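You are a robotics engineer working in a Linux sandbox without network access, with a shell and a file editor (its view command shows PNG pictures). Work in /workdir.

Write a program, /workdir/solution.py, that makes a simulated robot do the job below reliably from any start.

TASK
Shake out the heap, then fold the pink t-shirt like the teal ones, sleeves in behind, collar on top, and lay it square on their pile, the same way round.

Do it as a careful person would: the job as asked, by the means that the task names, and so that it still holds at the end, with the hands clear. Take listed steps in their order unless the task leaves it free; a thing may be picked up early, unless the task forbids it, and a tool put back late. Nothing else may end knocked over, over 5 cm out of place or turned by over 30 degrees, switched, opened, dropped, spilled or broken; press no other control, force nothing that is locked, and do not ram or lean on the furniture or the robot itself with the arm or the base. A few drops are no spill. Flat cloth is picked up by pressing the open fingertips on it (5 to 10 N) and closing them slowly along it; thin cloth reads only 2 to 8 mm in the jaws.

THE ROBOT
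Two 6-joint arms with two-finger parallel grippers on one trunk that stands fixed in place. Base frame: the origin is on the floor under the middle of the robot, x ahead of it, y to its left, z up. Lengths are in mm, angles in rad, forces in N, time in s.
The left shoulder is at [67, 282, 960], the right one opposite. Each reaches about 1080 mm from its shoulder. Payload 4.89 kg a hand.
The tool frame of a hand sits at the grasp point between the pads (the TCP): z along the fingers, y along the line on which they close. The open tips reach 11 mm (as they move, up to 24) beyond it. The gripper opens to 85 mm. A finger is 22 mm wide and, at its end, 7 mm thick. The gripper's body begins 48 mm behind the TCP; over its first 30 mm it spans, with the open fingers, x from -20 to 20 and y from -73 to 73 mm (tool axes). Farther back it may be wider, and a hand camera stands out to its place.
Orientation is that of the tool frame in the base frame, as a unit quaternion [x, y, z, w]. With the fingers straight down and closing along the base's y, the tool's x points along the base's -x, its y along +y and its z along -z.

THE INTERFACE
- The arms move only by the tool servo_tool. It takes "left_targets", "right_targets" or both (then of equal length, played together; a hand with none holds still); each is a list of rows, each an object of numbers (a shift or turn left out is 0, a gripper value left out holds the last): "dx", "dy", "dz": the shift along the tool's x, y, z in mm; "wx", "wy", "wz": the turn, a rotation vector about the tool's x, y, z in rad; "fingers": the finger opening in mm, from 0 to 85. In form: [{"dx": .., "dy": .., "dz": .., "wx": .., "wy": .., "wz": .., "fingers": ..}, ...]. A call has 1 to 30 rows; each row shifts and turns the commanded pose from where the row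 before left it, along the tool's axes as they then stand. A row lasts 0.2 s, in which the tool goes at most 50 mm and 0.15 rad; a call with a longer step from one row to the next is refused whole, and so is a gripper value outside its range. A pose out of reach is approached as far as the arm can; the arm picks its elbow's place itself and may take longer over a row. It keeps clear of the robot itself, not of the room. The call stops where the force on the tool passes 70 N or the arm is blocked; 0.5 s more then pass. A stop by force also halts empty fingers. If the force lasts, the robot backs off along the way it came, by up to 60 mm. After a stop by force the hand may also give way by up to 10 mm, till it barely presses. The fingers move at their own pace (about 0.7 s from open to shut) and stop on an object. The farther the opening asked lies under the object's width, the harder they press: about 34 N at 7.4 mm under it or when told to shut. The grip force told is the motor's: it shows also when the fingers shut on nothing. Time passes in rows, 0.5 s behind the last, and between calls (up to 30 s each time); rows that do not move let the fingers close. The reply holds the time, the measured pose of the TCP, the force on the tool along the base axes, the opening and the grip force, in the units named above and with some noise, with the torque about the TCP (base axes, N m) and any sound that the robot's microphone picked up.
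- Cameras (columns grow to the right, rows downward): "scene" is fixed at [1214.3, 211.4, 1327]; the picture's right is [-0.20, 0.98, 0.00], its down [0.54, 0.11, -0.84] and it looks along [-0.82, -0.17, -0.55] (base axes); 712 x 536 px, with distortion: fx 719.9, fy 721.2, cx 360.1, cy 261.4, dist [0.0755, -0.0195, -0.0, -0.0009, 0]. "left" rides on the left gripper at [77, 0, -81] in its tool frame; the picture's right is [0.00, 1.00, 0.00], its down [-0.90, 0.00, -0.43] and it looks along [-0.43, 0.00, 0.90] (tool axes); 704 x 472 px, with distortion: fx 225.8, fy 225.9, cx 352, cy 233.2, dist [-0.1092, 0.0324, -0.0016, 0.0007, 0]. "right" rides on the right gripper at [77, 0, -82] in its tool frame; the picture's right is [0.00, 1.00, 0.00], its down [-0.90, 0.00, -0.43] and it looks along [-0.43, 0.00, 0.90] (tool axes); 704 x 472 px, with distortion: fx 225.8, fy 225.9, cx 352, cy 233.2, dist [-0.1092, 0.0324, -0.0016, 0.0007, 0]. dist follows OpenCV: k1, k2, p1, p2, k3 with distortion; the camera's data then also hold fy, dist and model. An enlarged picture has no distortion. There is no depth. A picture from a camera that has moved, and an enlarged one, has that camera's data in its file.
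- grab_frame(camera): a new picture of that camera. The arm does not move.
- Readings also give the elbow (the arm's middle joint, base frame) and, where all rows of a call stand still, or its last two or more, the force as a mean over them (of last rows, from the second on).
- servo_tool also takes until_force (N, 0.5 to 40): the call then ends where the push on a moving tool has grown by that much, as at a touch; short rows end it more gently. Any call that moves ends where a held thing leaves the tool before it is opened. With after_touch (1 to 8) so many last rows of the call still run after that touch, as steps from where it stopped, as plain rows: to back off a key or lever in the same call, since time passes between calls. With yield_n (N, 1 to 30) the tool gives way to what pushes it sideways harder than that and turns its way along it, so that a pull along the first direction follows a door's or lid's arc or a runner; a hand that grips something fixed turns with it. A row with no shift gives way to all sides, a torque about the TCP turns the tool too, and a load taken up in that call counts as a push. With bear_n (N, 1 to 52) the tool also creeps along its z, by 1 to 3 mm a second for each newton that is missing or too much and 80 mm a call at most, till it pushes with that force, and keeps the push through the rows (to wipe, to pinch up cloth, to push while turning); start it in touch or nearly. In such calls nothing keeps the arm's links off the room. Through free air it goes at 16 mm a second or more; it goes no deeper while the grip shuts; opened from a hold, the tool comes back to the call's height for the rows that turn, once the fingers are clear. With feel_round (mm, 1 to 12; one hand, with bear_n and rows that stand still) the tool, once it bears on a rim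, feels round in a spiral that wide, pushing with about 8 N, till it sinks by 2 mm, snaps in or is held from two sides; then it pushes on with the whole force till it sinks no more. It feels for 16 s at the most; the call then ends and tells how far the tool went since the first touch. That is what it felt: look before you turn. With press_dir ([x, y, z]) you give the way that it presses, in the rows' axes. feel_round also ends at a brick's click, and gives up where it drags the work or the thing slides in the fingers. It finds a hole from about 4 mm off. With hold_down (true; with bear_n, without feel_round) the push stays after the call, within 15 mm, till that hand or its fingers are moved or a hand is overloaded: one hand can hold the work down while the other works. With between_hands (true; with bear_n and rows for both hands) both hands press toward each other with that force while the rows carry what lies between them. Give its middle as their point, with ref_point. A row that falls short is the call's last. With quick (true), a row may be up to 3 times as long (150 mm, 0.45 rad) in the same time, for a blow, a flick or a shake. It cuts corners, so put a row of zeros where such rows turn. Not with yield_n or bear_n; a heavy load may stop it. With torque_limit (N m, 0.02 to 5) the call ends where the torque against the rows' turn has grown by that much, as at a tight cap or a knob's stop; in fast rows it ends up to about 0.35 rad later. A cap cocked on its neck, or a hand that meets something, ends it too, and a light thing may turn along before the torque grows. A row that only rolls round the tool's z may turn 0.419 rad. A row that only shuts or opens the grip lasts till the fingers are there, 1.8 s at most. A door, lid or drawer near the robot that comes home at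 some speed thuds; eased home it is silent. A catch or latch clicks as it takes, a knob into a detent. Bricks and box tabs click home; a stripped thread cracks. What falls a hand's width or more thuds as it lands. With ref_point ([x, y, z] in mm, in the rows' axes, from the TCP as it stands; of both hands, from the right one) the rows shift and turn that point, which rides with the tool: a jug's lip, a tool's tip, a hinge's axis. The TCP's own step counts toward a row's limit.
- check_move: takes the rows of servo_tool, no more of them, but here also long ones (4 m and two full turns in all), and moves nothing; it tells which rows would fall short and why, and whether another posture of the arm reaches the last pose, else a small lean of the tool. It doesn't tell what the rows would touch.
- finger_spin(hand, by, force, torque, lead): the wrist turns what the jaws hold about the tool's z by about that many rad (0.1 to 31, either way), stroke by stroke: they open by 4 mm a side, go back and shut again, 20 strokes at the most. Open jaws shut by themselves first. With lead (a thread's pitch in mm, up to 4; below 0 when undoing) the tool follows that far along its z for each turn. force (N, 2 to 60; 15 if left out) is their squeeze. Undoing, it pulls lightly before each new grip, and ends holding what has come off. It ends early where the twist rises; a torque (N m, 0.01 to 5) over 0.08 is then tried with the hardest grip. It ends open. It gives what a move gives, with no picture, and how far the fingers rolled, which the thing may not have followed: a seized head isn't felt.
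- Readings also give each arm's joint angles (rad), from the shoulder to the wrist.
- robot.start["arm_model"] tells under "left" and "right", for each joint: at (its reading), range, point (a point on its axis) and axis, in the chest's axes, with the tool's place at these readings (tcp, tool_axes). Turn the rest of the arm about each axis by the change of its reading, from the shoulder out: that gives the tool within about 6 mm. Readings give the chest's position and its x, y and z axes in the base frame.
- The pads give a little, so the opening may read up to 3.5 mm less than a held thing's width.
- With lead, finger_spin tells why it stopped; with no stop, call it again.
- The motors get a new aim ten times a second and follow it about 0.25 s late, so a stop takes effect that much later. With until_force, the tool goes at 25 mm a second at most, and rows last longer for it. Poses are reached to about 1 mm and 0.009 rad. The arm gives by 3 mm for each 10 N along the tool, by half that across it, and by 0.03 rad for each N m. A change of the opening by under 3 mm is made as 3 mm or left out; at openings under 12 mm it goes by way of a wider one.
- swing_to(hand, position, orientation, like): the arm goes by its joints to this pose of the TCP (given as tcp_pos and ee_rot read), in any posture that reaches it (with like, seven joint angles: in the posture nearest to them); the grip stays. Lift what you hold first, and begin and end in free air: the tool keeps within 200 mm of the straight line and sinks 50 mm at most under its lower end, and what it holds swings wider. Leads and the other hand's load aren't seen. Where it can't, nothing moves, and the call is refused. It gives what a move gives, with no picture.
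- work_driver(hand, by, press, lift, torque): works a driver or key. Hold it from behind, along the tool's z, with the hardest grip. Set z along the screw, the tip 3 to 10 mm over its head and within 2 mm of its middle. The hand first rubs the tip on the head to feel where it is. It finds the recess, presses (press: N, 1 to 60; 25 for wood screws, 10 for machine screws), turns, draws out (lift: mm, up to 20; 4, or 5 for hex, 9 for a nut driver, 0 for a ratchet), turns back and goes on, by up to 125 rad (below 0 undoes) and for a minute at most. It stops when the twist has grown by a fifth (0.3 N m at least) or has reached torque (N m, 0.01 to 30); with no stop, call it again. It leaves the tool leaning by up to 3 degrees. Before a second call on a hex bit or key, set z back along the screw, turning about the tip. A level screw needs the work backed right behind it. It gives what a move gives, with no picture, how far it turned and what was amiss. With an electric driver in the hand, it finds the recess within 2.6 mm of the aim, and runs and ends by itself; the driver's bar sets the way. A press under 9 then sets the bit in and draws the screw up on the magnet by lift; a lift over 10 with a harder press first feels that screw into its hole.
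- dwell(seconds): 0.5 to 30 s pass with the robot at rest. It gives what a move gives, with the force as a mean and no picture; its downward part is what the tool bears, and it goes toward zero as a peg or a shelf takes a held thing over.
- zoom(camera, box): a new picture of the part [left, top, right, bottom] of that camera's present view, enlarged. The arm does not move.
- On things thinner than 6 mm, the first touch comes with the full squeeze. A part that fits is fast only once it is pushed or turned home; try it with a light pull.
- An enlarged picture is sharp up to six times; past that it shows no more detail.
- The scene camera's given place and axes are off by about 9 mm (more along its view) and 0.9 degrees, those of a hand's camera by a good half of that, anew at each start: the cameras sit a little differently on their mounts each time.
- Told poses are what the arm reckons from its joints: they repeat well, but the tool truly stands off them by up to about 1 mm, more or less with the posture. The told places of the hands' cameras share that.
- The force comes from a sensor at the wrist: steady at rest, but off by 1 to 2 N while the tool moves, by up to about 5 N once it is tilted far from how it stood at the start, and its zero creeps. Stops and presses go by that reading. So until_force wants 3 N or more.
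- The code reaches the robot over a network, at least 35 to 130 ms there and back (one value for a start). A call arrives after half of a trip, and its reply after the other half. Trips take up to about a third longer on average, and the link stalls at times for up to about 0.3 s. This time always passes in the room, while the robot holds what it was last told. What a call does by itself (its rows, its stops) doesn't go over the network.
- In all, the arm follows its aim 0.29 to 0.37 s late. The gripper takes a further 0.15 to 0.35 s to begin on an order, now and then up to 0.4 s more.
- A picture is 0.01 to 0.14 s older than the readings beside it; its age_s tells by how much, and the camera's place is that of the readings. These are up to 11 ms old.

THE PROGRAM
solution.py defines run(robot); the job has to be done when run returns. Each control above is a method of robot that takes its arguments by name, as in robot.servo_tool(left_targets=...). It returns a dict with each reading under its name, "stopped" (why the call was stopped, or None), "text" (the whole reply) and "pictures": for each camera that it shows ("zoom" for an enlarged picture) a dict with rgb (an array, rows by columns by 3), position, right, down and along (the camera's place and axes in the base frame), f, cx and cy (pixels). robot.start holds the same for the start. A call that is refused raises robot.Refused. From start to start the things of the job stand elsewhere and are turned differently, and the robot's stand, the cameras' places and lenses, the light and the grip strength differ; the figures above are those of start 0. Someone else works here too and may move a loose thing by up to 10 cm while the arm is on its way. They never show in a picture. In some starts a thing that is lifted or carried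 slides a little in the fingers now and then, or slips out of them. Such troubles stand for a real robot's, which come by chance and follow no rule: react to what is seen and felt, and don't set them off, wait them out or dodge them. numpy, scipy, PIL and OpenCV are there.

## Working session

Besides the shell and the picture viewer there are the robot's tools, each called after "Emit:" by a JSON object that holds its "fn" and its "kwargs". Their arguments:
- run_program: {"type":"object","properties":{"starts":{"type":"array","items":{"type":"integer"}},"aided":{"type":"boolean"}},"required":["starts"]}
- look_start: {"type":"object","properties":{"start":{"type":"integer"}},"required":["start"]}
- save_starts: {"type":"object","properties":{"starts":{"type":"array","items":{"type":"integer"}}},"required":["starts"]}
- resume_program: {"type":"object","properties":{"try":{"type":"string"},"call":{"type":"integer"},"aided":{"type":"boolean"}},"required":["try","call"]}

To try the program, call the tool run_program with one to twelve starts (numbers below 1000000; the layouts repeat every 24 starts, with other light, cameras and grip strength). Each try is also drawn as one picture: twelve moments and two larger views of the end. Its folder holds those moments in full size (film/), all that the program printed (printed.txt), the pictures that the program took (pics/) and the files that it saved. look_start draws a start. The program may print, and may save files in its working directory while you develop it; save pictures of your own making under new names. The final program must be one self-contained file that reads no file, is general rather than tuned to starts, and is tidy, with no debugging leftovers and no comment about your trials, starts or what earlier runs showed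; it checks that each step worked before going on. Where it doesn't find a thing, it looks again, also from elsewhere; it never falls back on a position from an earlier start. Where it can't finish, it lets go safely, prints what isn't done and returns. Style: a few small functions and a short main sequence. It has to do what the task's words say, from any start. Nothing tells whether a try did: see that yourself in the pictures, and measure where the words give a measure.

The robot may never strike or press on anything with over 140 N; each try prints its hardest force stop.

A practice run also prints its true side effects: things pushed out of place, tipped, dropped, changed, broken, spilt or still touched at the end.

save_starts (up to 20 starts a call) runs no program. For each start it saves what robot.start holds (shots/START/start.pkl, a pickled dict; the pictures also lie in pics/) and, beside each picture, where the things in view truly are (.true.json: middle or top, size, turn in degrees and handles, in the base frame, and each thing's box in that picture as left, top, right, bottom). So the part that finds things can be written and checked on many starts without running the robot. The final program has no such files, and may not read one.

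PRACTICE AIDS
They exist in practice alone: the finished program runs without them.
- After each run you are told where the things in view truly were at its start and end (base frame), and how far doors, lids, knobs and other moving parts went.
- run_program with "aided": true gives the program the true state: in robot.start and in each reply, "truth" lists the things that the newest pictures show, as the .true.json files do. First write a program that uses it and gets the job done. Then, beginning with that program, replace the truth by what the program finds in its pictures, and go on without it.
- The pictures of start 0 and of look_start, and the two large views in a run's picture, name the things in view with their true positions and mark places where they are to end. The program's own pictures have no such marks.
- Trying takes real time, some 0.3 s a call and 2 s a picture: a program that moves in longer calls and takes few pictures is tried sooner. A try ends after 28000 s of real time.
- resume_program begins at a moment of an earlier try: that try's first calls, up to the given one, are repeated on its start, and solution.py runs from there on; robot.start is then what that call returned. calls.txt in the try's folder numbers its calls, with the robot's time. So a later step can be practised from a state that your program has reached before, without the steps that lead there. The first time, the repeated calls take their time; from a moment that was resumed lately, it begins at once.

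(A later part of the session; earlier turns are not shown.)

Emit:
{"fn": "run_program", "kwargs": {"starts": [1176,1177,1178,1179,1180,1181,1182,1183,1184,1185,1186,1187]}}

```text
start 1176: the program ran to its end; ended at 187 s after 127 calls; force stops 0; side effects: none; picture: runs/029_start1176/film.png
truly, at the start (base frame, mm): pink t-shirt middle [718.0, 7.0, 773.0], its own corners (two of the hem, then the upper outer ends) [[632.0, 49.0, 746.0], [686.0, -21.0, 742.0], [733.0, -98.0, 742.0], [748.0, 104.0, 741.0]], the middle of its top edge [809.0, -23.0, 755.0], 23% lying open; folded teal t-shirt middle [474.0, 314.0, 779.0], turned -138.0 degrees; folded teal t-shirt middle [474.0, 306.0, 759.0], turned -140.0 degrees; laundry board middle [475.0, 306.0, 744.0], turned -139.0 degrees
truly, at the end (base frame, mm): pink t-shirt middle [450.0, 326.0, 802.0], its own corners (two of the hem, then the upper outer ends) [[523.0, 286.0, 798.0], [493.0, 227.0, 800.0], [407.0, 327.0, 807.0], [438.0, 352.0, 801.0]], the middle of its top edge [499.0, 246.0, 799.0], 29% lying open; folded teal t-shirt middle [474.0, 314.0, 779.0], turned -138.0 degrees; folded teal t-shirt middle [474.0, 306.0, 759.0], turned -140.0 degrees; laundry board middle [475.0, 306.0, 744.0], turned -139.0 degrees

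start 1177: the program ran to its end; ended at 203 s after 130 calls; force stops 0; side effects: none; picture: runs/029_start1177/film.png
truly, at the start (base frame, mm): pink t-shirt middle [800.0, 71.0, 773.0], its own corners (two of the hem, then the upper outer ends) [[765.0, 161.0, 746.0], [758.0, 72.0, 742.0], [739.0, -16.0, 742.0], [888.0, 122.0, 741.0]], the middle of its top edge [846.0, -13.0, 755.0], 23% lying open; folded teal t-shirt middle [803.0, 461.0, 779.0], turned 178.0 degrees; folded teal t-shirt middle [797.0, 455.0, 759.0], turned 176.0 degrees; laundry board middle [799.0, 455.0, 744.0], turned 177.0 degrees
truly, at the end (base frame, mm): pink t-shirt middle [798.0, 476.0, 803.0], its own corners (two of the hem, then the upper outer ends) [[833.0, 368.0, 805.0], [776.0, 367.0, 808.0], [704.0, 496.0, 800.0], [863.0, 536.0, 810.0]], the middle of its top edge [804.0, 395.0, 796.0], 28% lying open; folded teal t-shirt middle [803.0, 461.0, 779.0], turned 178.0 degrees; folded teal t-shirt middle [797.0, 455.0, 759.0], turned 176.0 degrees; laundry board middle [799.0, 455.0, 744.0], turned 177.0 degrees

start 1178: the program ran to its end; ended at 540 s after 283 calls; force stops 2, the hardest at 70 N; side effects: none; picture: runs/029_start1178/film.png
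truly, at the start (base frame, mm): pink t-shirt middle [687.0, -231.0, 773.0], its own corners (two of the hem, then the upper outer ends) [[669.0, -137.0, 746.0], [646.0, -224.0, 742.0], [612.0, -307.0, 742.0], [782.0, -198.0, 741.0]], the middle of its top edge [717.0, -323.0, 755.0], 23% lying open; folded teal t-shirt middle [697.0, 137.0, 779.0], turned 174.0 degrees; folded teal t-shirt middle [691.0, 132.0, 759.0], turned 172.0 degrees; laundry board middle [692.0, 131.0, 744.0], turned 173.0 degrees
truly, at the end (base frame, mm): pink t-shirt middle [717.0, 133.0, 803.0], its own corners (two of the hem, then the upper outer ends) [[721.0, 32.0, 805.0], [656.0, 41.0, 802.0], [688.0, 138.0, 795.0], [798.0, 152.0, 795.0]], the middle of its top edge [720.0, 48.0, 800.0], 27% lying open; folded teal t-shirt middle [707.0, 119.0, 779.0], turned 172.0 degrees; folded teal t-shirt middle [700.0, 113.0, 759.0], turned 169.0 degrees; laundry board middle [701.0, 113.0, 744.0], turned 170.0 degrees

start 1179: the program ran to its end; ended at 342 s after 185 calls; force stops 0; side effects: none; picture: runs/029_start1179/film.png
truly, at the start (base frame, mm): pink t-shirt middle [614.0, 495.0, 773.0], its own corners (two of the hem, then the upper outer ends) [[522.0, 520.0, 746.0], [588.0, 461.0, 742.0], [648.0, 394.0, 742.0], [626.0, 595.0, 741.0]], the middle of its top edge [709.0, 482.0, 755.0], 23% lying open; folded teal t-shirt middle [300.0, 770.0, 779.0], turned -132.0 degrees; folded teal t-shirt middle [301.0, 762.0, 759.0], turned -135.0 degrees; laundry board middle [302.0, 763.0, 744.0], turned -133.0 degrees
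truly, at the end (base frame, mm): pink t-shirt middle [280.0, 770.0, 802.0], its own corners (two of the hem, then the upper outer ends) [[359.0, 725.0, 799.0], [343.0, 678.0, 802.0], [243.0, 737.0, 802.0], [223.0, 763.0, 798.0]], the middle of its top edge [346.0, 716.0, 796.0], 28% lying open; folded teal t-shirt middle [294.0, 777.0, 779.0], turned -132.0 degrees; folded teal t-shirt middle [301.0, 762.0, 759.0], turned -135.0 degrees; laundry board middle [302.0, 763.0, 744.0], turned -133.0 degrees

start 1180: the program ran to its end; ended at 198 s after 122 calls; force stops 0; side effects: none; picture: runs/029_start1180/film.png
truly, at the start (base frame, mm): pink t-shirt middle [619.0, -5.0, 773.0], its own corners (two of the hem, then the upper outer ends) [[562.0, 71.0, 746.0], [579.0, -16.0, 742.0], [586.0, -106.0, 742.0], [690.0, 68.0, 741.0]], the middle of its top edge [687.0, -73.0, 755.0], 22% lying open; folded teal t-shirt middle [647.0, 456.0, 779.0], turned -176.0 degrees; folded teal t-shirt middle [642.0, 450.0, 759.0], turned -179.0 degrees; laundry board middle [643.0, 449.0, 744.0], turned -178.0 degrees
truly, at the end (base frame, mm): pink t-shirt middle [642.0, 472.0, 802.0], its own corners (two of the hem, then the upper outer ends) [[682.0, 374.0, 799.0], [612.0, 364.0, 801.0], [578.0, 507.0, 804.0], [702.0, 510.0, 799.0]], the middle of its top edge [646.0, 382.0, 796.0], 29% lying open; folded teal t-shirt middle [647.0, 467.0, 779.0], turned -177.0 degrees; folded teal t-shirt middle [642.0, 450.0, 759.0], turned -179.0 degrees; laundry board middle [643.0, 449.0, 744.0], turned -178.0 degrees

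start 1181: the program ran to its end; ended at 198 s after 122 calls; force stops 0; side effects: none; picture: runs/029_start1181/film.png
truly, at the start (base frame, mm): pink t-shirt middle [744.0, 71.0, 773.0], its own corners (two of the hem, then the upper outer ends) [[741.0, 167.0, 746.0], [704.0, 86.0, 742.0], [657.0, 9.0, 742.0], [843.0, 89.0, 741.0]], the middle of its top edge [759.0, -24.0, 755.0], 23% lying open; folded teal t-shirt middle [701.0, 478.0, 779.0], turned -177.0 degrees; folded teal t-shirt middle [696.0, 471.0, 759.0], turned -180.0 degrees; laundry board middle [697.0, 471.0, 744.0], turned -179.0 degrees
truly, at the end (base frame, mm): pink t-shirt middle [694.0, 494.0, 802.0], its own corners (two of the hem, then the upper outer ends) [[742.0, 394.0, 803.0], [648.0, 384.0, 801.0], [644.0, 546.0, 799.0], [753.0, 509.0, 799.0]], the middle of its top edge [694.0, 410.0, 795.0], 31% lying open; folded teal t-shirt middle [701.0, 478.0, 779.0], turned -177.0 degrees; folded teal t-shirt middle [696.0, 472.0, 759.0], turned -180.0 degrees; laundry board middle [697.0, 471.0, 744.0], turned -179.0 degrees

start 1182: the program ran to its end; ended at 185 s after 127 calls; force stops 0; side effects: none; picture: runs/029_start1182/film.png
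truly, at the start (base frame, mm): pink t-shirt middle [595.0, -150.0, 773.0], its own corners (two of the hem, then the upper outer ends) [[578.0, -56.0, 746.0], [554.0, -141.0, 742.0], [520.0, -225.0, 742.0], [691.0, -116.0, 741.0]], the middle of its top edge [626.0, -241.0, 755.0], 23% lying open; folded teal t-shirt middle [551.0, 271.0, 779.0], turned -178.0 degrees; folded teal t-shirt middle [546.0, 264.0, 759.0], turned 179.0 degrees; laundry board middle [547.0, 264.0, 744.0], turned -179.0 degrees
truly, at the end (base frame, mm): pink t-shirt middle [543.0, 281.0, 802.0], its own corners (two of the hem, then the upper outer ends) [[573.0, 200.0, 798.0], [522.0, 184.0, 799.0], [523.0, 295.0, 795.0], [586.0, 264.0, 799.0]], the middle of its top edge [530.0, 196.0, 802.0], 27% lying open; folded teal t-shirt middle [551.0, 271.0, 779.0], turned -178.0 degrees; folded teal t-shirt middle [546.0, 264.0, 759.0], turned 179.0 degrees; laundry board middle [547.0, 264.0, 744.0], turned -179.0 degrees

start 1183: the program ran to its end; ended at 637 s after 318 calls; force stops 0; side effects: none; picture: runs/029_start1183/film.png
truly, at the start (base frame, mm): pink t-shirt middle [410.0, 272.0, 773.0], its own corners (two of the hem, then the upper outer ends) [[400.0, 367.0, 746.0], [369.0, 284.0, 742.0], [328.0, 203.0, 742.0], [508.0, 297.0, 741.0]], the middle of its top edge [432.0, 178.0, 755.0], 23% lying open; folded teal t-shirt middle [388.0, 658.0, 779.0], turned 176.0 degrees; folded teal t-shirt middle [382.0, 653.0, 759.0], turned 173.0 degrees; laundry board middle [383.0, 652.0, 744.0], turned 175.0 degrees
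truly, at the end (base frame, mm): pink t-shirt middle [488.0, 335.0, 750.0], its own corners (two of the hem, then the upper outer ends) [[239.0, 358.0, 754.0], [463.0, 210.0, 757.0], [686.0, 409.0, 741.0], [426.0, 191.0, 741.0]], the middle of its top edge [621.0, 329.0, 742.0], 42% lying open; folded teal t-shirt middle [388.0, 658.0, 779.0], turned 176.0 degrees; folded teal t-shirt middle [382.0, 653.0, 759.0], turned 173.0 degrees; laundry board middle [383.0, 652.0, 744.0], turned 175.0 degrees
Not done: the shirt is not shaken out flat

start 1184: the program ran to its end; ended at 627 s after 297 calls; force stops 0; side effects: none; picture: runs/029_start1184/film.png
truly, at the start (base frame, mm): pink t-shirt middle [669.0, 421.0, 773.0], its own corners (two of the hem, then the upper outer ends) [[604.0, 491.0, 746.0], [629.0, 406.0, 742.0], [645.0, 317.0, 742.0], [732.0, 500.0, 741.0]], the middle of its top edge [743.0, 360.0, 755.0], 23% lying open; folded teal t-shirt middle [328.0, 661.0, 779.0], turned -123.0 degrees; folded teal t-shirt middle [330.0, 653.0, 759.0], turned -126.0 degrees; laundry board middle [331.0, 654.0, 744.0], turned -124.0 degrees
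truly, at the end (base frame, mm): pink t-shirt middle [672.0, 537.0, 755.0], its own corners (two of the hem, then the upper outer ends) [[627.0, 541.0, 767.0], [820.0, 397.0, 741.0], [632.0, 568.0, 760.0], [571.0, 704.0, 746.0]], the middle of its top edge [576.0, 578.0, 742.0], 35% lying open
Not done: the shirt is not shaken out flat

start 1185: the program ran to its end; ended at 188 s after 115 calls; force stops 0; side effects: none; picture: runs/029_start1185/film.png
truly, at the start (base frame, mm): pink t-shirt middle [632.0, -315.0, 773.0], its own corners (two of the hem, then the upper outer ends) [[608.0, -223.0, 746.0], [591.0, -310.0, 742.0], [563.0, -396.0, 742.0], [725.0, -274.0, 741.0]], the middle of its top edge [669.0, -404.0, 755.0], 22% lying open; folded teal t-shirt middle [542.0, 117.0, 779.0], turned -176.0 degrees; folded teal t-shirt middle [537.0, 111.0, 759.0], turned -178.0 degrees; laundry board middle [538.0, 111.0, 744.0], turned -177.0 degrees
truly, at the end (base frame, mm): pink t-shirt middle [536.0, 132.0, 802.0], its own corners (two of the hem, then the upper outer ends) [[568.0, 34.0, 800.0], [502.0, 30.0, 803.0], [515.0, 183.0, 796.0], [615.0, 174.0, 794.0]], the middle of its top edge [527.0, 44.0, 796.0], 29% lying open; folded teal t-shirt middle [541.0, 117.0, 779.0], turned -176.0 degrees; folded teal t-shirt middle [537.0, 111.0, 759.0], turned -178.0 degrees; laundry board middle [538.0, 111.0, 744.0], turned -177.0 degrees

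start 1186: the program ran to its end; ended at 208 s after 132 calls; force stops 0; side effects: none; picture: runs/029_start1186/film.png
truly, at the start (base frame, mm): pink t-shirt middle [680.0, 30.0, 773.0], its own corners (two of the hem, then the upper outer ends) [[683.0, 125.0, 746.0], [641.0, 47.0, 742.0], [589.0, -27.0, 742.0], [780.0, 41.0, 741.0]], the middle of its top edge [689.0, -66.0, 755.0], 22% lying open; folded teal t-shirt middle [635.0, 398.0, 779.0], turned -177.0 degrees; folded teal t-shirt middle [630.0, 391.0, 759.0], turned 180.0 degrees; laundry board middle [631.0, 391.0, 744.0], turned -179.0 degrees
truly, at the end (base frame, mm): pink t-shirt middle [624.0, 416.0, 802.0], its own corners (two of the hem, then the upper outer ends) [[647.0, 315.0, 799.0], [580.0, 308.0, 804.0], [583.0, 474.0, 799.0], [662.0, 411.0, 797.0]], the middle of its top edge [610.0, 335.0, 795.0], 30% lying open; folded teal t-shirt middle [635.0, 398.0, 779.0], turned -177.0 degrees; folded teal t-shirt middle [630.0, 391.0, 759.0], turned 180.0 degrees; laundry board middle [631.0, 391.0, 744.0], turned -179.0 degrees

start 1187: the program ran to its end; ended at 223 s after 134 calls; force stops 0; side effects: none; picture: runs/029_start1187/film.png
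truly, at the start (base frame, mm): pink t-shirt middle [454.0, 320.0, 773.0], its own corners (two of the hem, then the upper outer ends) [[426.0, 411.0, 746.0], [412.0, 324.0, 742.0], [387.0, 237.0, 742.0], [545.0, 364.0, 741.0]], the middle of its top edge [494.0, 232.0, 755.0], 23% lying open; folded teal t-shirt middle [450.0, 705.0, 779.0], turned -177.0 degrees; folded teal t-shirt middle [445.0, 698.0, 759.0], turned 180.0 degrees; laundry board middle [446.0, 698.0, 744.0], turned -179.0 degrees
truly, at the end (base frame, mm): pink t-shirt middle [441.0, 715.0, 802.0], its own corners (two of the hem, then the upper outer ends) [[461.0, 634.0, 798.0], [400.0, 611.0, 801.0], [367.0, 751.0, 800.0], [483.0, 733.0, 797.0]], the middle of its top edge [437.0, 632.0, 796.0], 29% lying open; folded teal t-shirt middle [450.0, 705.0, 779.0], turned -177.0 degrees; folded teal t-shirt middle [445.0, 699.0, 759.0], turned 180.0 degrees; laundry board middle [446.0, 698.0, 744.0], turned -179.0 degrees
```

```bash
cd /workdir; python dev/score.py 029; cat dev/looks.py; for k in 1183 1184 1178 1179; do echo == $k; grep -h "STEP\|TROUBLE in \(carry\|approach\|open\)\|span\|SET\|TEST\|measure" runs/029_start$k/log.txt | cut -c1-70 | tr '\n' ';' | sed 's/TROUBLE in approach : the cloth cannot be taken where it lies/OOR/g; s/STEP //g'; echo; done
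```

```text
1176 L0  | again 201x203 fill 0.85 out 13 print 127 | placed 193x199 fill 0.91 out  6 print 126 turn -2.8 edges collar -17 fold   9 far   7 near  16 
1177 L1  | again 189x175 fill 0.91 out  3 print 123 | placed 200x185 fill 0.90 out  6 print 121 turn  8.4 edges collar   9 fold   5 far  -2 near  13 
1178 L2  | again 190x171 fill 0.93 out  5 print 132 | placed 188x174 fill 0.93 out  3 print 122 turn -1.0 edges collar   5 fold -16 far  14 near -18 drop=('left', 6)
1179 L3  | again 189x176 fill 0.93 out  4 print 123 | placed 192x184 fill 0.92 out  2 print 125 turn  1.7 edges collar  -5 fold  -0 far  -7 near   9 drop=('right', 6)
1180 L4  | again 192x181 fill 0.95 out  3 print 123 | placed 194x181 fill 0.95 out  1 print 122 turn  2.0 edges collar  -5 fold   3 far  -3 near   4 
1181 L5  | again 199x201 fill 0.92 out  3 print 120 | placed 200x203 fill 0.91 out  5 print 120 turn  1.3 edges collar  -2 fold   5 far   9 near  14 
1182 L6  | again 192x179 fill 0.94 out  6 print 125 | placed 189x178 fill 0.95 out  5 print 123 turn  0.7 edges collar  -7 fold  -2 far  -7 near   6 
1183 L7  drop=('left', 4)
1184 L8  drop=('right', 4)
1185 L9  | again 192x184 fill 0.93 out  3 print 122 | placed 192x189 fill 0.94 out  5 print 123 turn -3.6 edges collar  -7 fold   3 far  -1 near  12 
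1186 L10 | again 197x187 fill 0.94 out  3 print 122 | placed 202x197 fill 0.94 out  2 print 129 turn -3.3 edges collar  -1 fold  12 far   2 near  20 
1187 L11 | again 190x184 fill 0.92 out  2 print 118 | placed 195x189 fill 0.95 out  2 print 119 turn -2.9 edges collar   1 fold   2 far  -3 near  14 
import sys,re; sys.path.insert(0,'/workdir/dev')
from cam import *
def view(p,c,z,turn,half=270,res=2.):
    s=np.arange(half,-half,-res); A,B=np.meshgrid(s,s,indexing='ij'); ca,sa=np.cos(turn),np.sin(turn)
    u,v=project(p,np.stack([c[0]+A*ca-B*sa,c[1]+A*sa+B*ca,np.full(A.shape,z)],-1))
    return cv2.remap(p['rgb'],u.astype('f4'),v.astype('f4'),cv2.INTER_AREA)
def looks(d):
    out=[]
    for l in open(d+'/log.txt'):
        if l.startswith('LOOK'):
            t=l.split(); f=glob.glob(f'{d}/p{int(t[2]):03d}_*.pkl')
            if f: out.append((t[1],pk(f[0]),(float(t[4]),float(t[5])),float(t[6]),float(t[7])))
    return out
def var(d):
    v=[l for l in open(d+'/log.txt') if l.startswith('variant')]
    return v[0].strip()[8:] if v else ''
def runs(n): return sorted(glob.glob(f'/workdir/runs/{int(n):03d}_*'),key=lambda s:int(re.findall(r'start(\d+)',s)[0]))
if __name__=='__main__':
    import argparse; A=argparse.ArgumentParser(); A.add_argument('n'); A.add_argument('sel',nargs='*',type=int); A.add_argument('-t',default=''); A.add_argument('-r',type=float,default=2.); A.add_argument('-c',type=int,default=0); A.add_argument('-H',type=int,default=270); A=A.parse_args(); rows=[]
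    for i,d in enumerate(runs(A.n)):
        if A.sel and i not in A.sel: continue
        r=[]
        for tag,p,c,z,turn in looks(d):
            if A.t and tag not in A.t.split(','): continue
            r.append(label(view(p,c,z+2,turn,A.H,A.r),tag+(' '+d.split('start')[1]+' '+var(d) if not r else '')))
        if r: rows.append(r)
    if A.c: grid([im for r in rows for im in r],A.c)
    else:
        m=max(map(len,rows)); grid([im for r in rows for im in r+[rows[0][0]*0]*(m-len(r))],m)
== 1183
shake_out;span 417;measure [460 143] 88.5 L 279 W 296 all 455 ;spread;TEST OPENS left;span 310;SET DOWN right [672 351] clear 177;TROUBLE in carry : a hand lost the cloth;shake_out;span 353;shake_out;shake_out;span 347;shake_out;span 289;shake_out;span 304;shake_out;span 433;shake_out;span 422;shake_out;span 294;TROUBLE in open_out : the shirt is not shaken out flat;measure [481 406] 263.5 L 310 W 286 all 339 ;spread;measure [481 405] 264.0 L 310 W 288 all 338 ;spread;span 286;shake_out;span 318;shake_out;span 306;shake_out;span 426;shake_out;span 290;shake_out;span 281;shake_out;span 444;shake_out;span 326;shake_out;span 444;TROUBLE in open_out : the shirt is not shaken out flat;
== 1184
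shake_out;span 416;measure [702 336] 130.0 L 275 W 295 all 458 ;spread;TEST OPENS right;span 310;SET DOWN left [867 714] clear 180;TROUBLE in carry : a hand lost the cloth;shake_out;OOR;shake_out;OOR;shake_out;OOR;shake_out;OOR;shake_out;114 t 239.8 dt25 rows 6 l:[863.6, 484.0, 1084.6] F[0.1, -0.1, 0.3] w4.;span 387;SET DOWN left [867 714] clear 180;TROUBLE in carry : a hand lost the cloth;shake_out;OOR;shake_out;OOR;shake_out;OOR;TROUBLE in open_out : the shirt is not shaken out flat;shake_out;OOR;shake_out;span 375;shake_out;OOR;shake_out;span 338;shake_out;span 427;measure [776 364] 146.5 L 299 W 278 all 449 ;spread;span 280;measure [770 339] 140.5 L 348 W 281 all 354 ;spread;span 283;measure [725 327] 144.5 L 316 W 282 all 372 ;spread;span 271;measure [747 314] 143.0 L 317 W 275 all 371 ;spread;span 284;measure [735 321] 147.0 L 305 W 281 all 374 ;spread;span 282;TROUBLE in open_out : the shirt is not shaken out flat;
== 1178
shake_out;TEST OPENS left;span 444;SET DOWN right [1014 -176] clear 188;TROUBLE in carry : a hand lost the cloth;shake_out;58 t 104.1 dt27 rows 4 l:[501.9, -312.0, 1082.3] F[0.6, 1.6, -1.6] w3.;span 400;SET DOWN left [ 780 -251] clear 144;TROUBLE in carry : a hand lost the cloth;shake_out;span 390;shake_out;span 282;shake_out;span 374;shake_out;span 302;shake_out;134 t 240.4 dt48 rows 15 l:[551.1, -322.2, 1081.6] F[-0.4, 1.6, -0.7] ;SET DOWN right [1014 -176] clear 188;TROUBLE in carry : a hand lost the cloth;shake_out;span 363;shake_out;span 270;shake_out;span 281;TROUBLE in open_out : the shirt is not shaken out flat;shake_out;TROUBLE in approach : a hand did not get to its place;shake_out;201 t 403.6 dt25 rows 9 l:[504.0, -308.8, 1080.9] F[0.0, 2.5, -0.6] w4;span 393;measure [ 678 -342] 74.5 L 269 W 286 all 431 ;spread;span 280;measure [ 773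 -402] 94.0 L 385 W 284 all 384 flat;fold_sides;measure [ 798 -399] 92.5 L 386 W 226 all 256 ;measure [ 773 -402] 96.5 L 387 W 162 all 165 ;fold_in_half;tuck_in;lay_on_pile;
== 1179
shake_out;TEST OPENS right;span 444;SET DOWN left [852 754] clear 180;TROUBLE in carry : a hand lost the cloth;shake_out;OOR;shake_out;OOR;shake_out;OOR;shake_out;span 392;measure [659 381] 124.0 L 280 W 290 all 430 ;spread;span 286;measure [756 466] 156.5 L 387 W 289 all 413 flat;fold_sides;measure [768 496] 156.0 L 386 W 221 all 292 ;measure [756 468] 156.0 L 386 W 161 all 285 ;measure [757 469] 156.0 L 386 W 162 all 172 ;fold_in_half;tuck_in;lay_on_pile;
```

```bash
cd /workdir && python dev/looks.py 29 7 -t start,laid,flat -r 2.2 -H 300 -c 7 && cp /tmp/m.png /tmp/m7.png && python dev/looks.py 29 8 -t start,laid,flat -r 2.2 -H 300 -c 7 && cp /tmp/m.png /tmp/m8.png && python dev/looks.py 29 2 -t start,laid,flat -r 2.2 -H 300 -c 7 && cp /tmp/m.png /tmp/m2.png
```

```text
(no output)
```

View /tmp/m7.png

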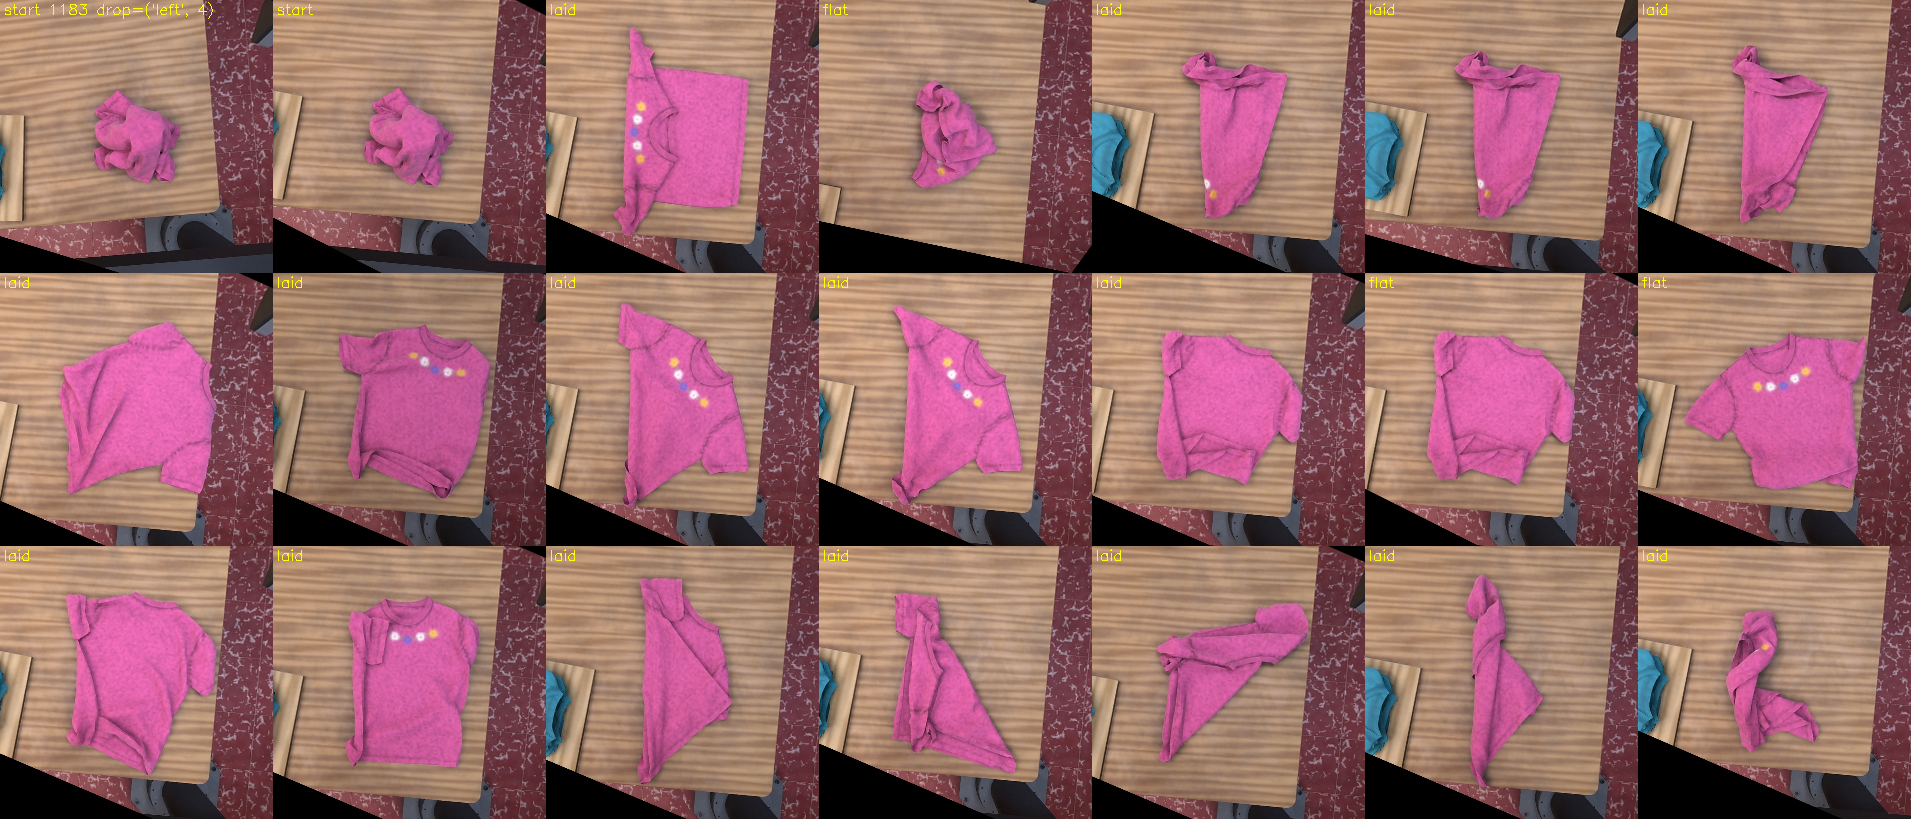

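View /tmp/m8.png

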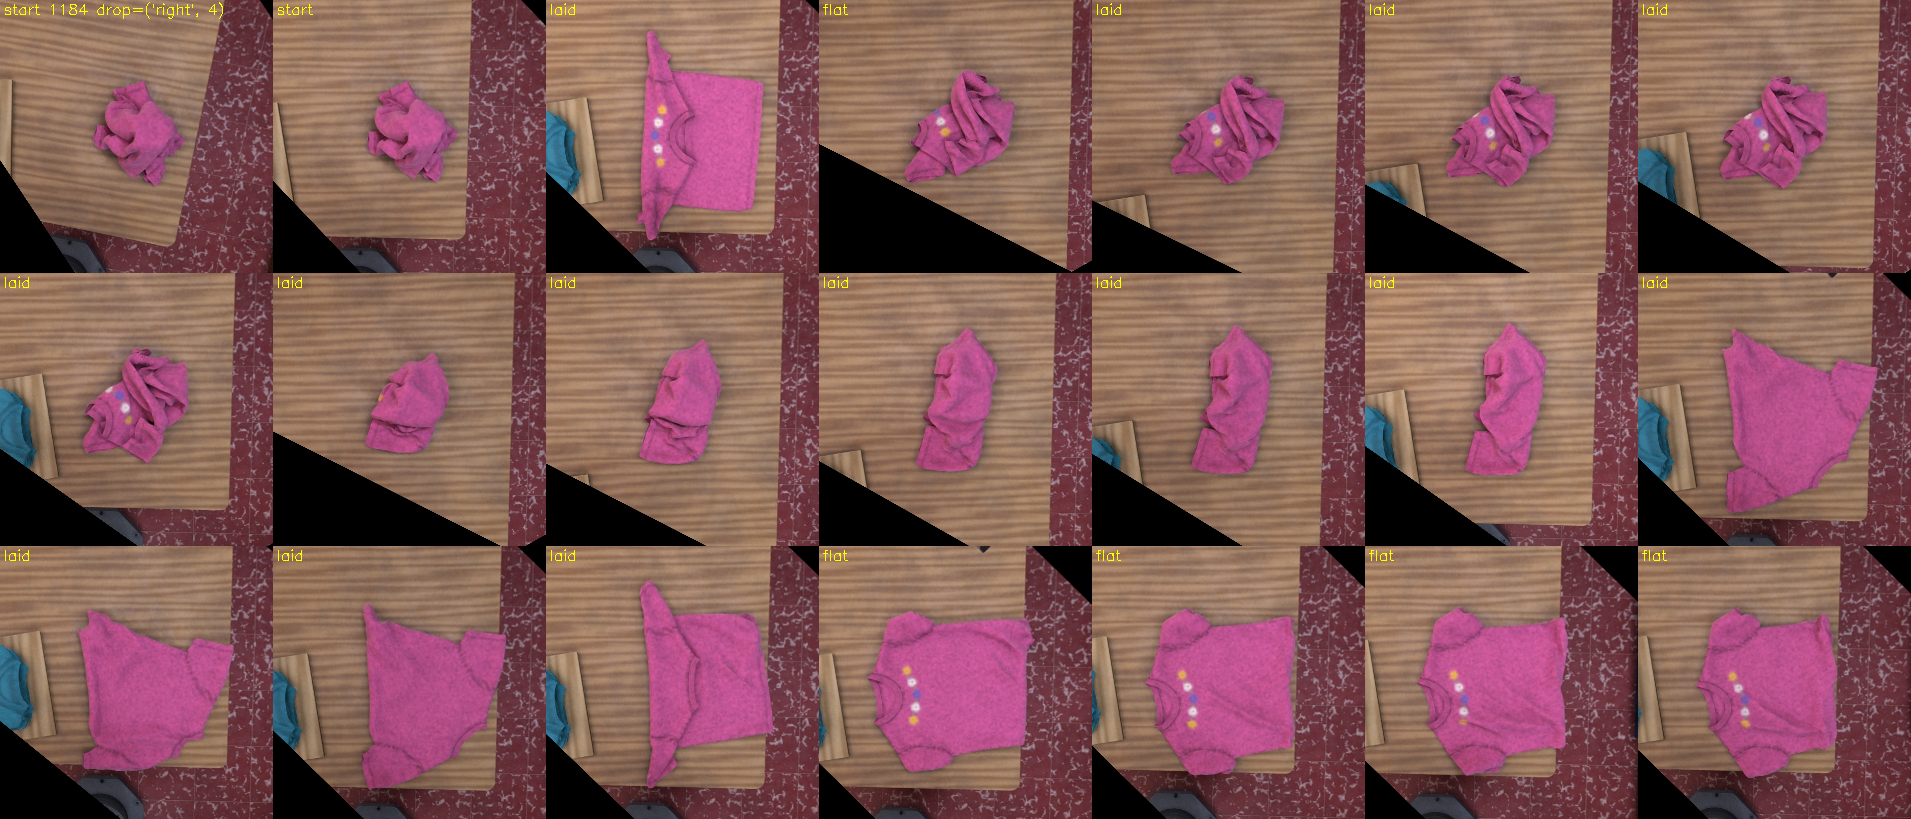

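View /tmp/m2.png

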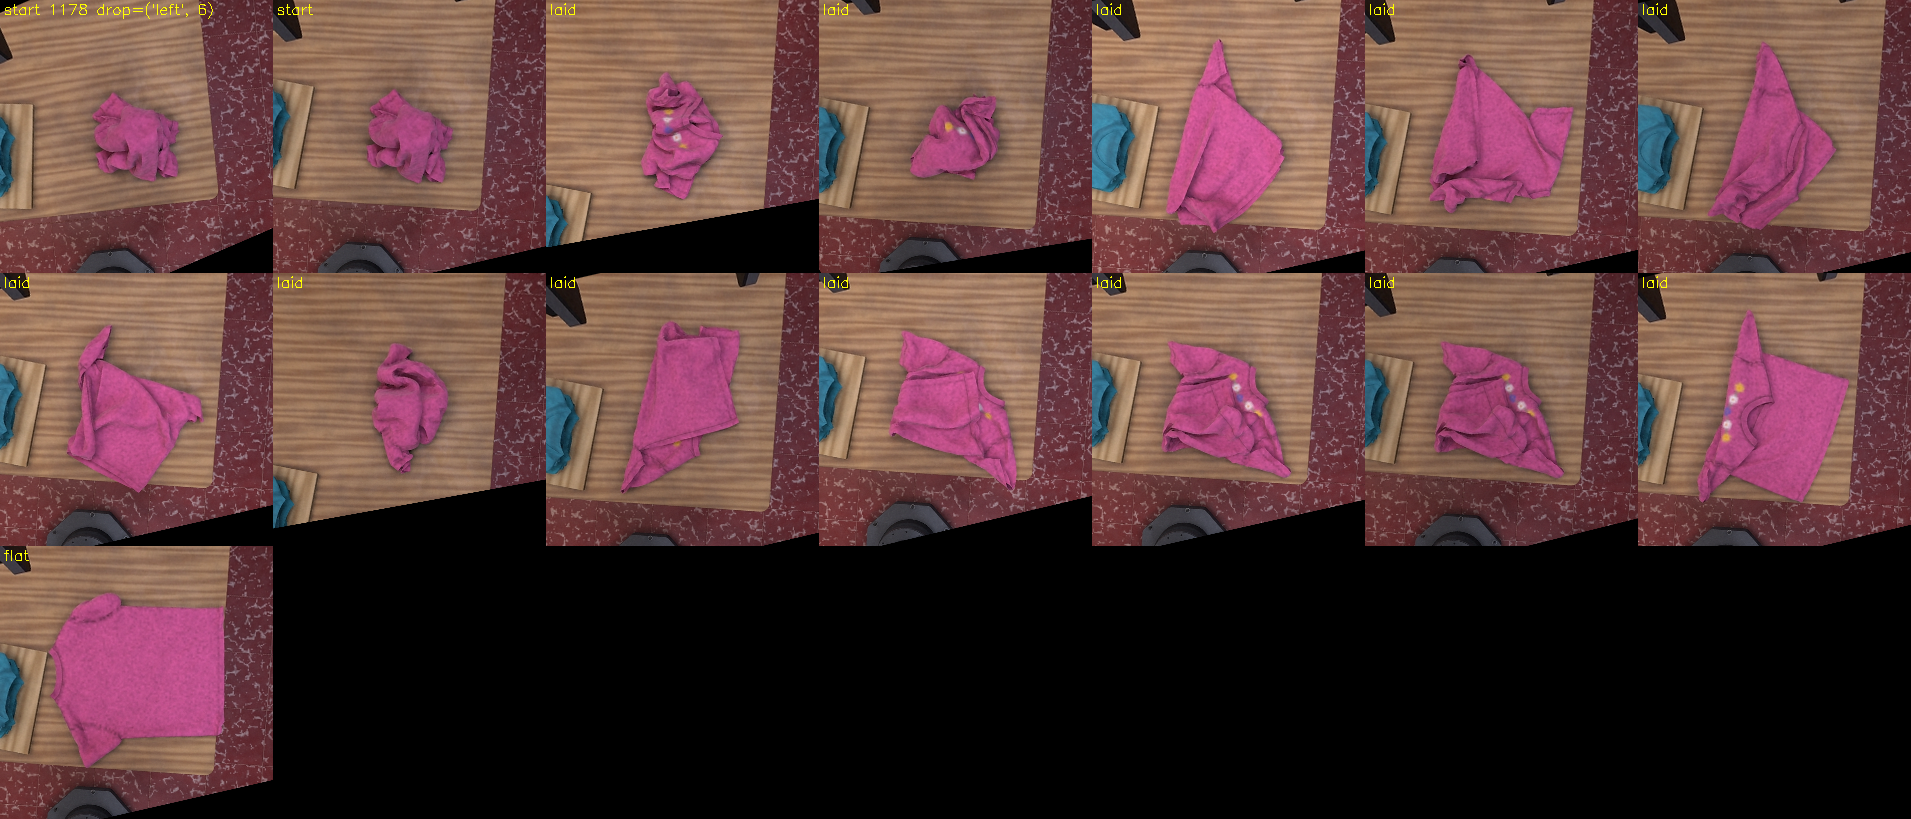

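```bash
cd /workdir && python dev/looks.py 29 0 1 4 5 6 9 10 11 -t strip,half,tuck,placed,smooth -H 215 -r 1.6; python dev/score.py 025 026 | cut -c1-150
```

```text
1153 L1  | again 187x171 fill 0.93 out  4 print 122 | placed 186x170 fill 0.94 out  4 print 122 turn  3.9 edges collar  -7 fold  -0 far   3 near  -6 
1156 L4  | again 190x173 fill 0.94 out  2 print 122 | placed 187x167 fill 0.96 out  1 print 121 turn -1.0 edges collar -13 fold   2 far -14 near   2 
1157 L5  | again 197x198 fill 0.93 out  5 print 121 | placed 197x202 fill 0.91 out  9 print 126 turn  1.9 edges collar  -7 fold   8 far  11 near  10 
1161 L9  | again 194x179 fill 0.93 out  7 print 109 | placed 192x188 fill 0.89 out  9 print 117 turn -3.8 edges collar -10 fold   5 far  -6 near  16 
1162 L10 | again 192x185 fill 0.91 out  9 print 125 | placed 191x195 fill 0.91 out  6 print 129 turn -3.9 edges collar  -6 fold   3 far  -6 near  23 
1165 L13 | again 190x170 fill 0.93 out  5 print 125 | placed 189x173 fill 0.95 out  2 print 126 turn  5.3 edges collar  -6 fold   8 far  -5 near  -0 
1167 L15 | again 194x175 fill 0.94 out  4 print 119 | placed 200x183 fill 0.91 out  8 print 120 turn  4.7 edges collar  12 fold  -5 far   6 near  -3 
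1168 L16 | again 186x179 fill 0.95 out  3 print 121 | placed 199x185 fill 0.93 out  3 print 127 turn -0.4 edges collar   1 fold  -1 far  -1 near   6 
1169 L17 | again 192x182 fill 0.90 out  9 print 129 | placed 196x184 fill 0.94 out  2 print 130 turn -2.5 edges collar   1 fold   1 far  -1 near   9 
1172 L20 | again 186x181 fill 0.96 out  0 print 123 | placed 194x180 fill 0.91 out 13 print 129 turn -1.5 edges collar  -5 fold   1 far  -7 near   9 
1173 L21 | again 194x169 fill 0.92 out 10 print 122 | placed 197x175 fill 0.90 out 15 print 126 turn  0.7 edges collar   0 fold  -2 far   3 near  -8 
1175 L23 | again 182x184 fill 0.92 out  7 print 117 | placed 191x183 fill 0.95 out  2 print 123 turn -2.0 edges collar  -3 fold  -3 far  -4 near  10 
1152 L0  | again 188x193 fill 0.90 out  6 print 121 | placed 191x193 fill 0.91 out  6 print 124 turn  0.2 edges collar  -9 fold   1 far   1 near  11 
1154 L2  | again 190x168 fill 0.90 out  2 print  59 | placed 190x178 fill 0.91 out  2 print  94 turn  4.1 edges collar  -6 fold   2 far   8 near  -7 
1155 L3  | again 197x186 fill 0.90 out  3 print 117 | placed 196x190 fill 0.92 out  5 print 119 turn -2.1 edges collar  -9 fold   7 far  -1 near  12 
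1158 L6  | again 189x173 fill 0.94 out  8 print 128 | placed 189x174 fill 0.96 out  2 print 131 turn -2.1 edges collar  -5 fold  -4 far  -8 near   3 
1159 L7  | again 188x171 fill 0.93 out  4 print 107 | placed 194x173 fill 0.94 out  2 print 117 turn -7.5 edges collar   2 fold   3 far -18 near  19 
1160 L8  | again 192x190 fill 0.89 out  8 print 123 | placed 189x190 fill 0.92 out  5 print 126 turn -2.0 edges collar -12 fold   5 far   0 near  13 
1163 L11 | again 199x198 fill 0.91 out  7 print 125 | placed 195x201 fill 0.94 out  2 print 123 turn -0.9 edges collar -15 fold  11 far   9 near  14 
1164 L12 | again 190x180 fill 0.96 out  3 print 124 | placed 199x187 fill 0.94 out  4 print 125 turn  1.3 edges collar   5 fold  -3 far   5 near   2 
1166 L14 | again 184x173 fill 0.95 out  2 print  90 | placed 194x176 fill 0.95 out  1 print 126 turn -0.9 edges collar  -2 fold  -2 far  -5 near   2 
1170 L18 | again 195x192 fill 0.91 out 10 print 119 | placed 197x195 fill 0.92 out  2 print 129 turn  3.0 edges collar   2 fold  -1 far  13 near   4 
1171 L19 | again 194x177 fill 0.94 out  4 print 125 | placed 197x182 fill 0.95 out  2 print 125 turn -1.5 edges collar  -1 fold   1 far  -4 near   7 
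1174 L22 | again 193x182 fill 0.93 out  4 print 121 | placed 201x180 fill 0.93 out  3 print 123 turn  1.0 edges collar   3 fold   1 far  -0 near   1 
```

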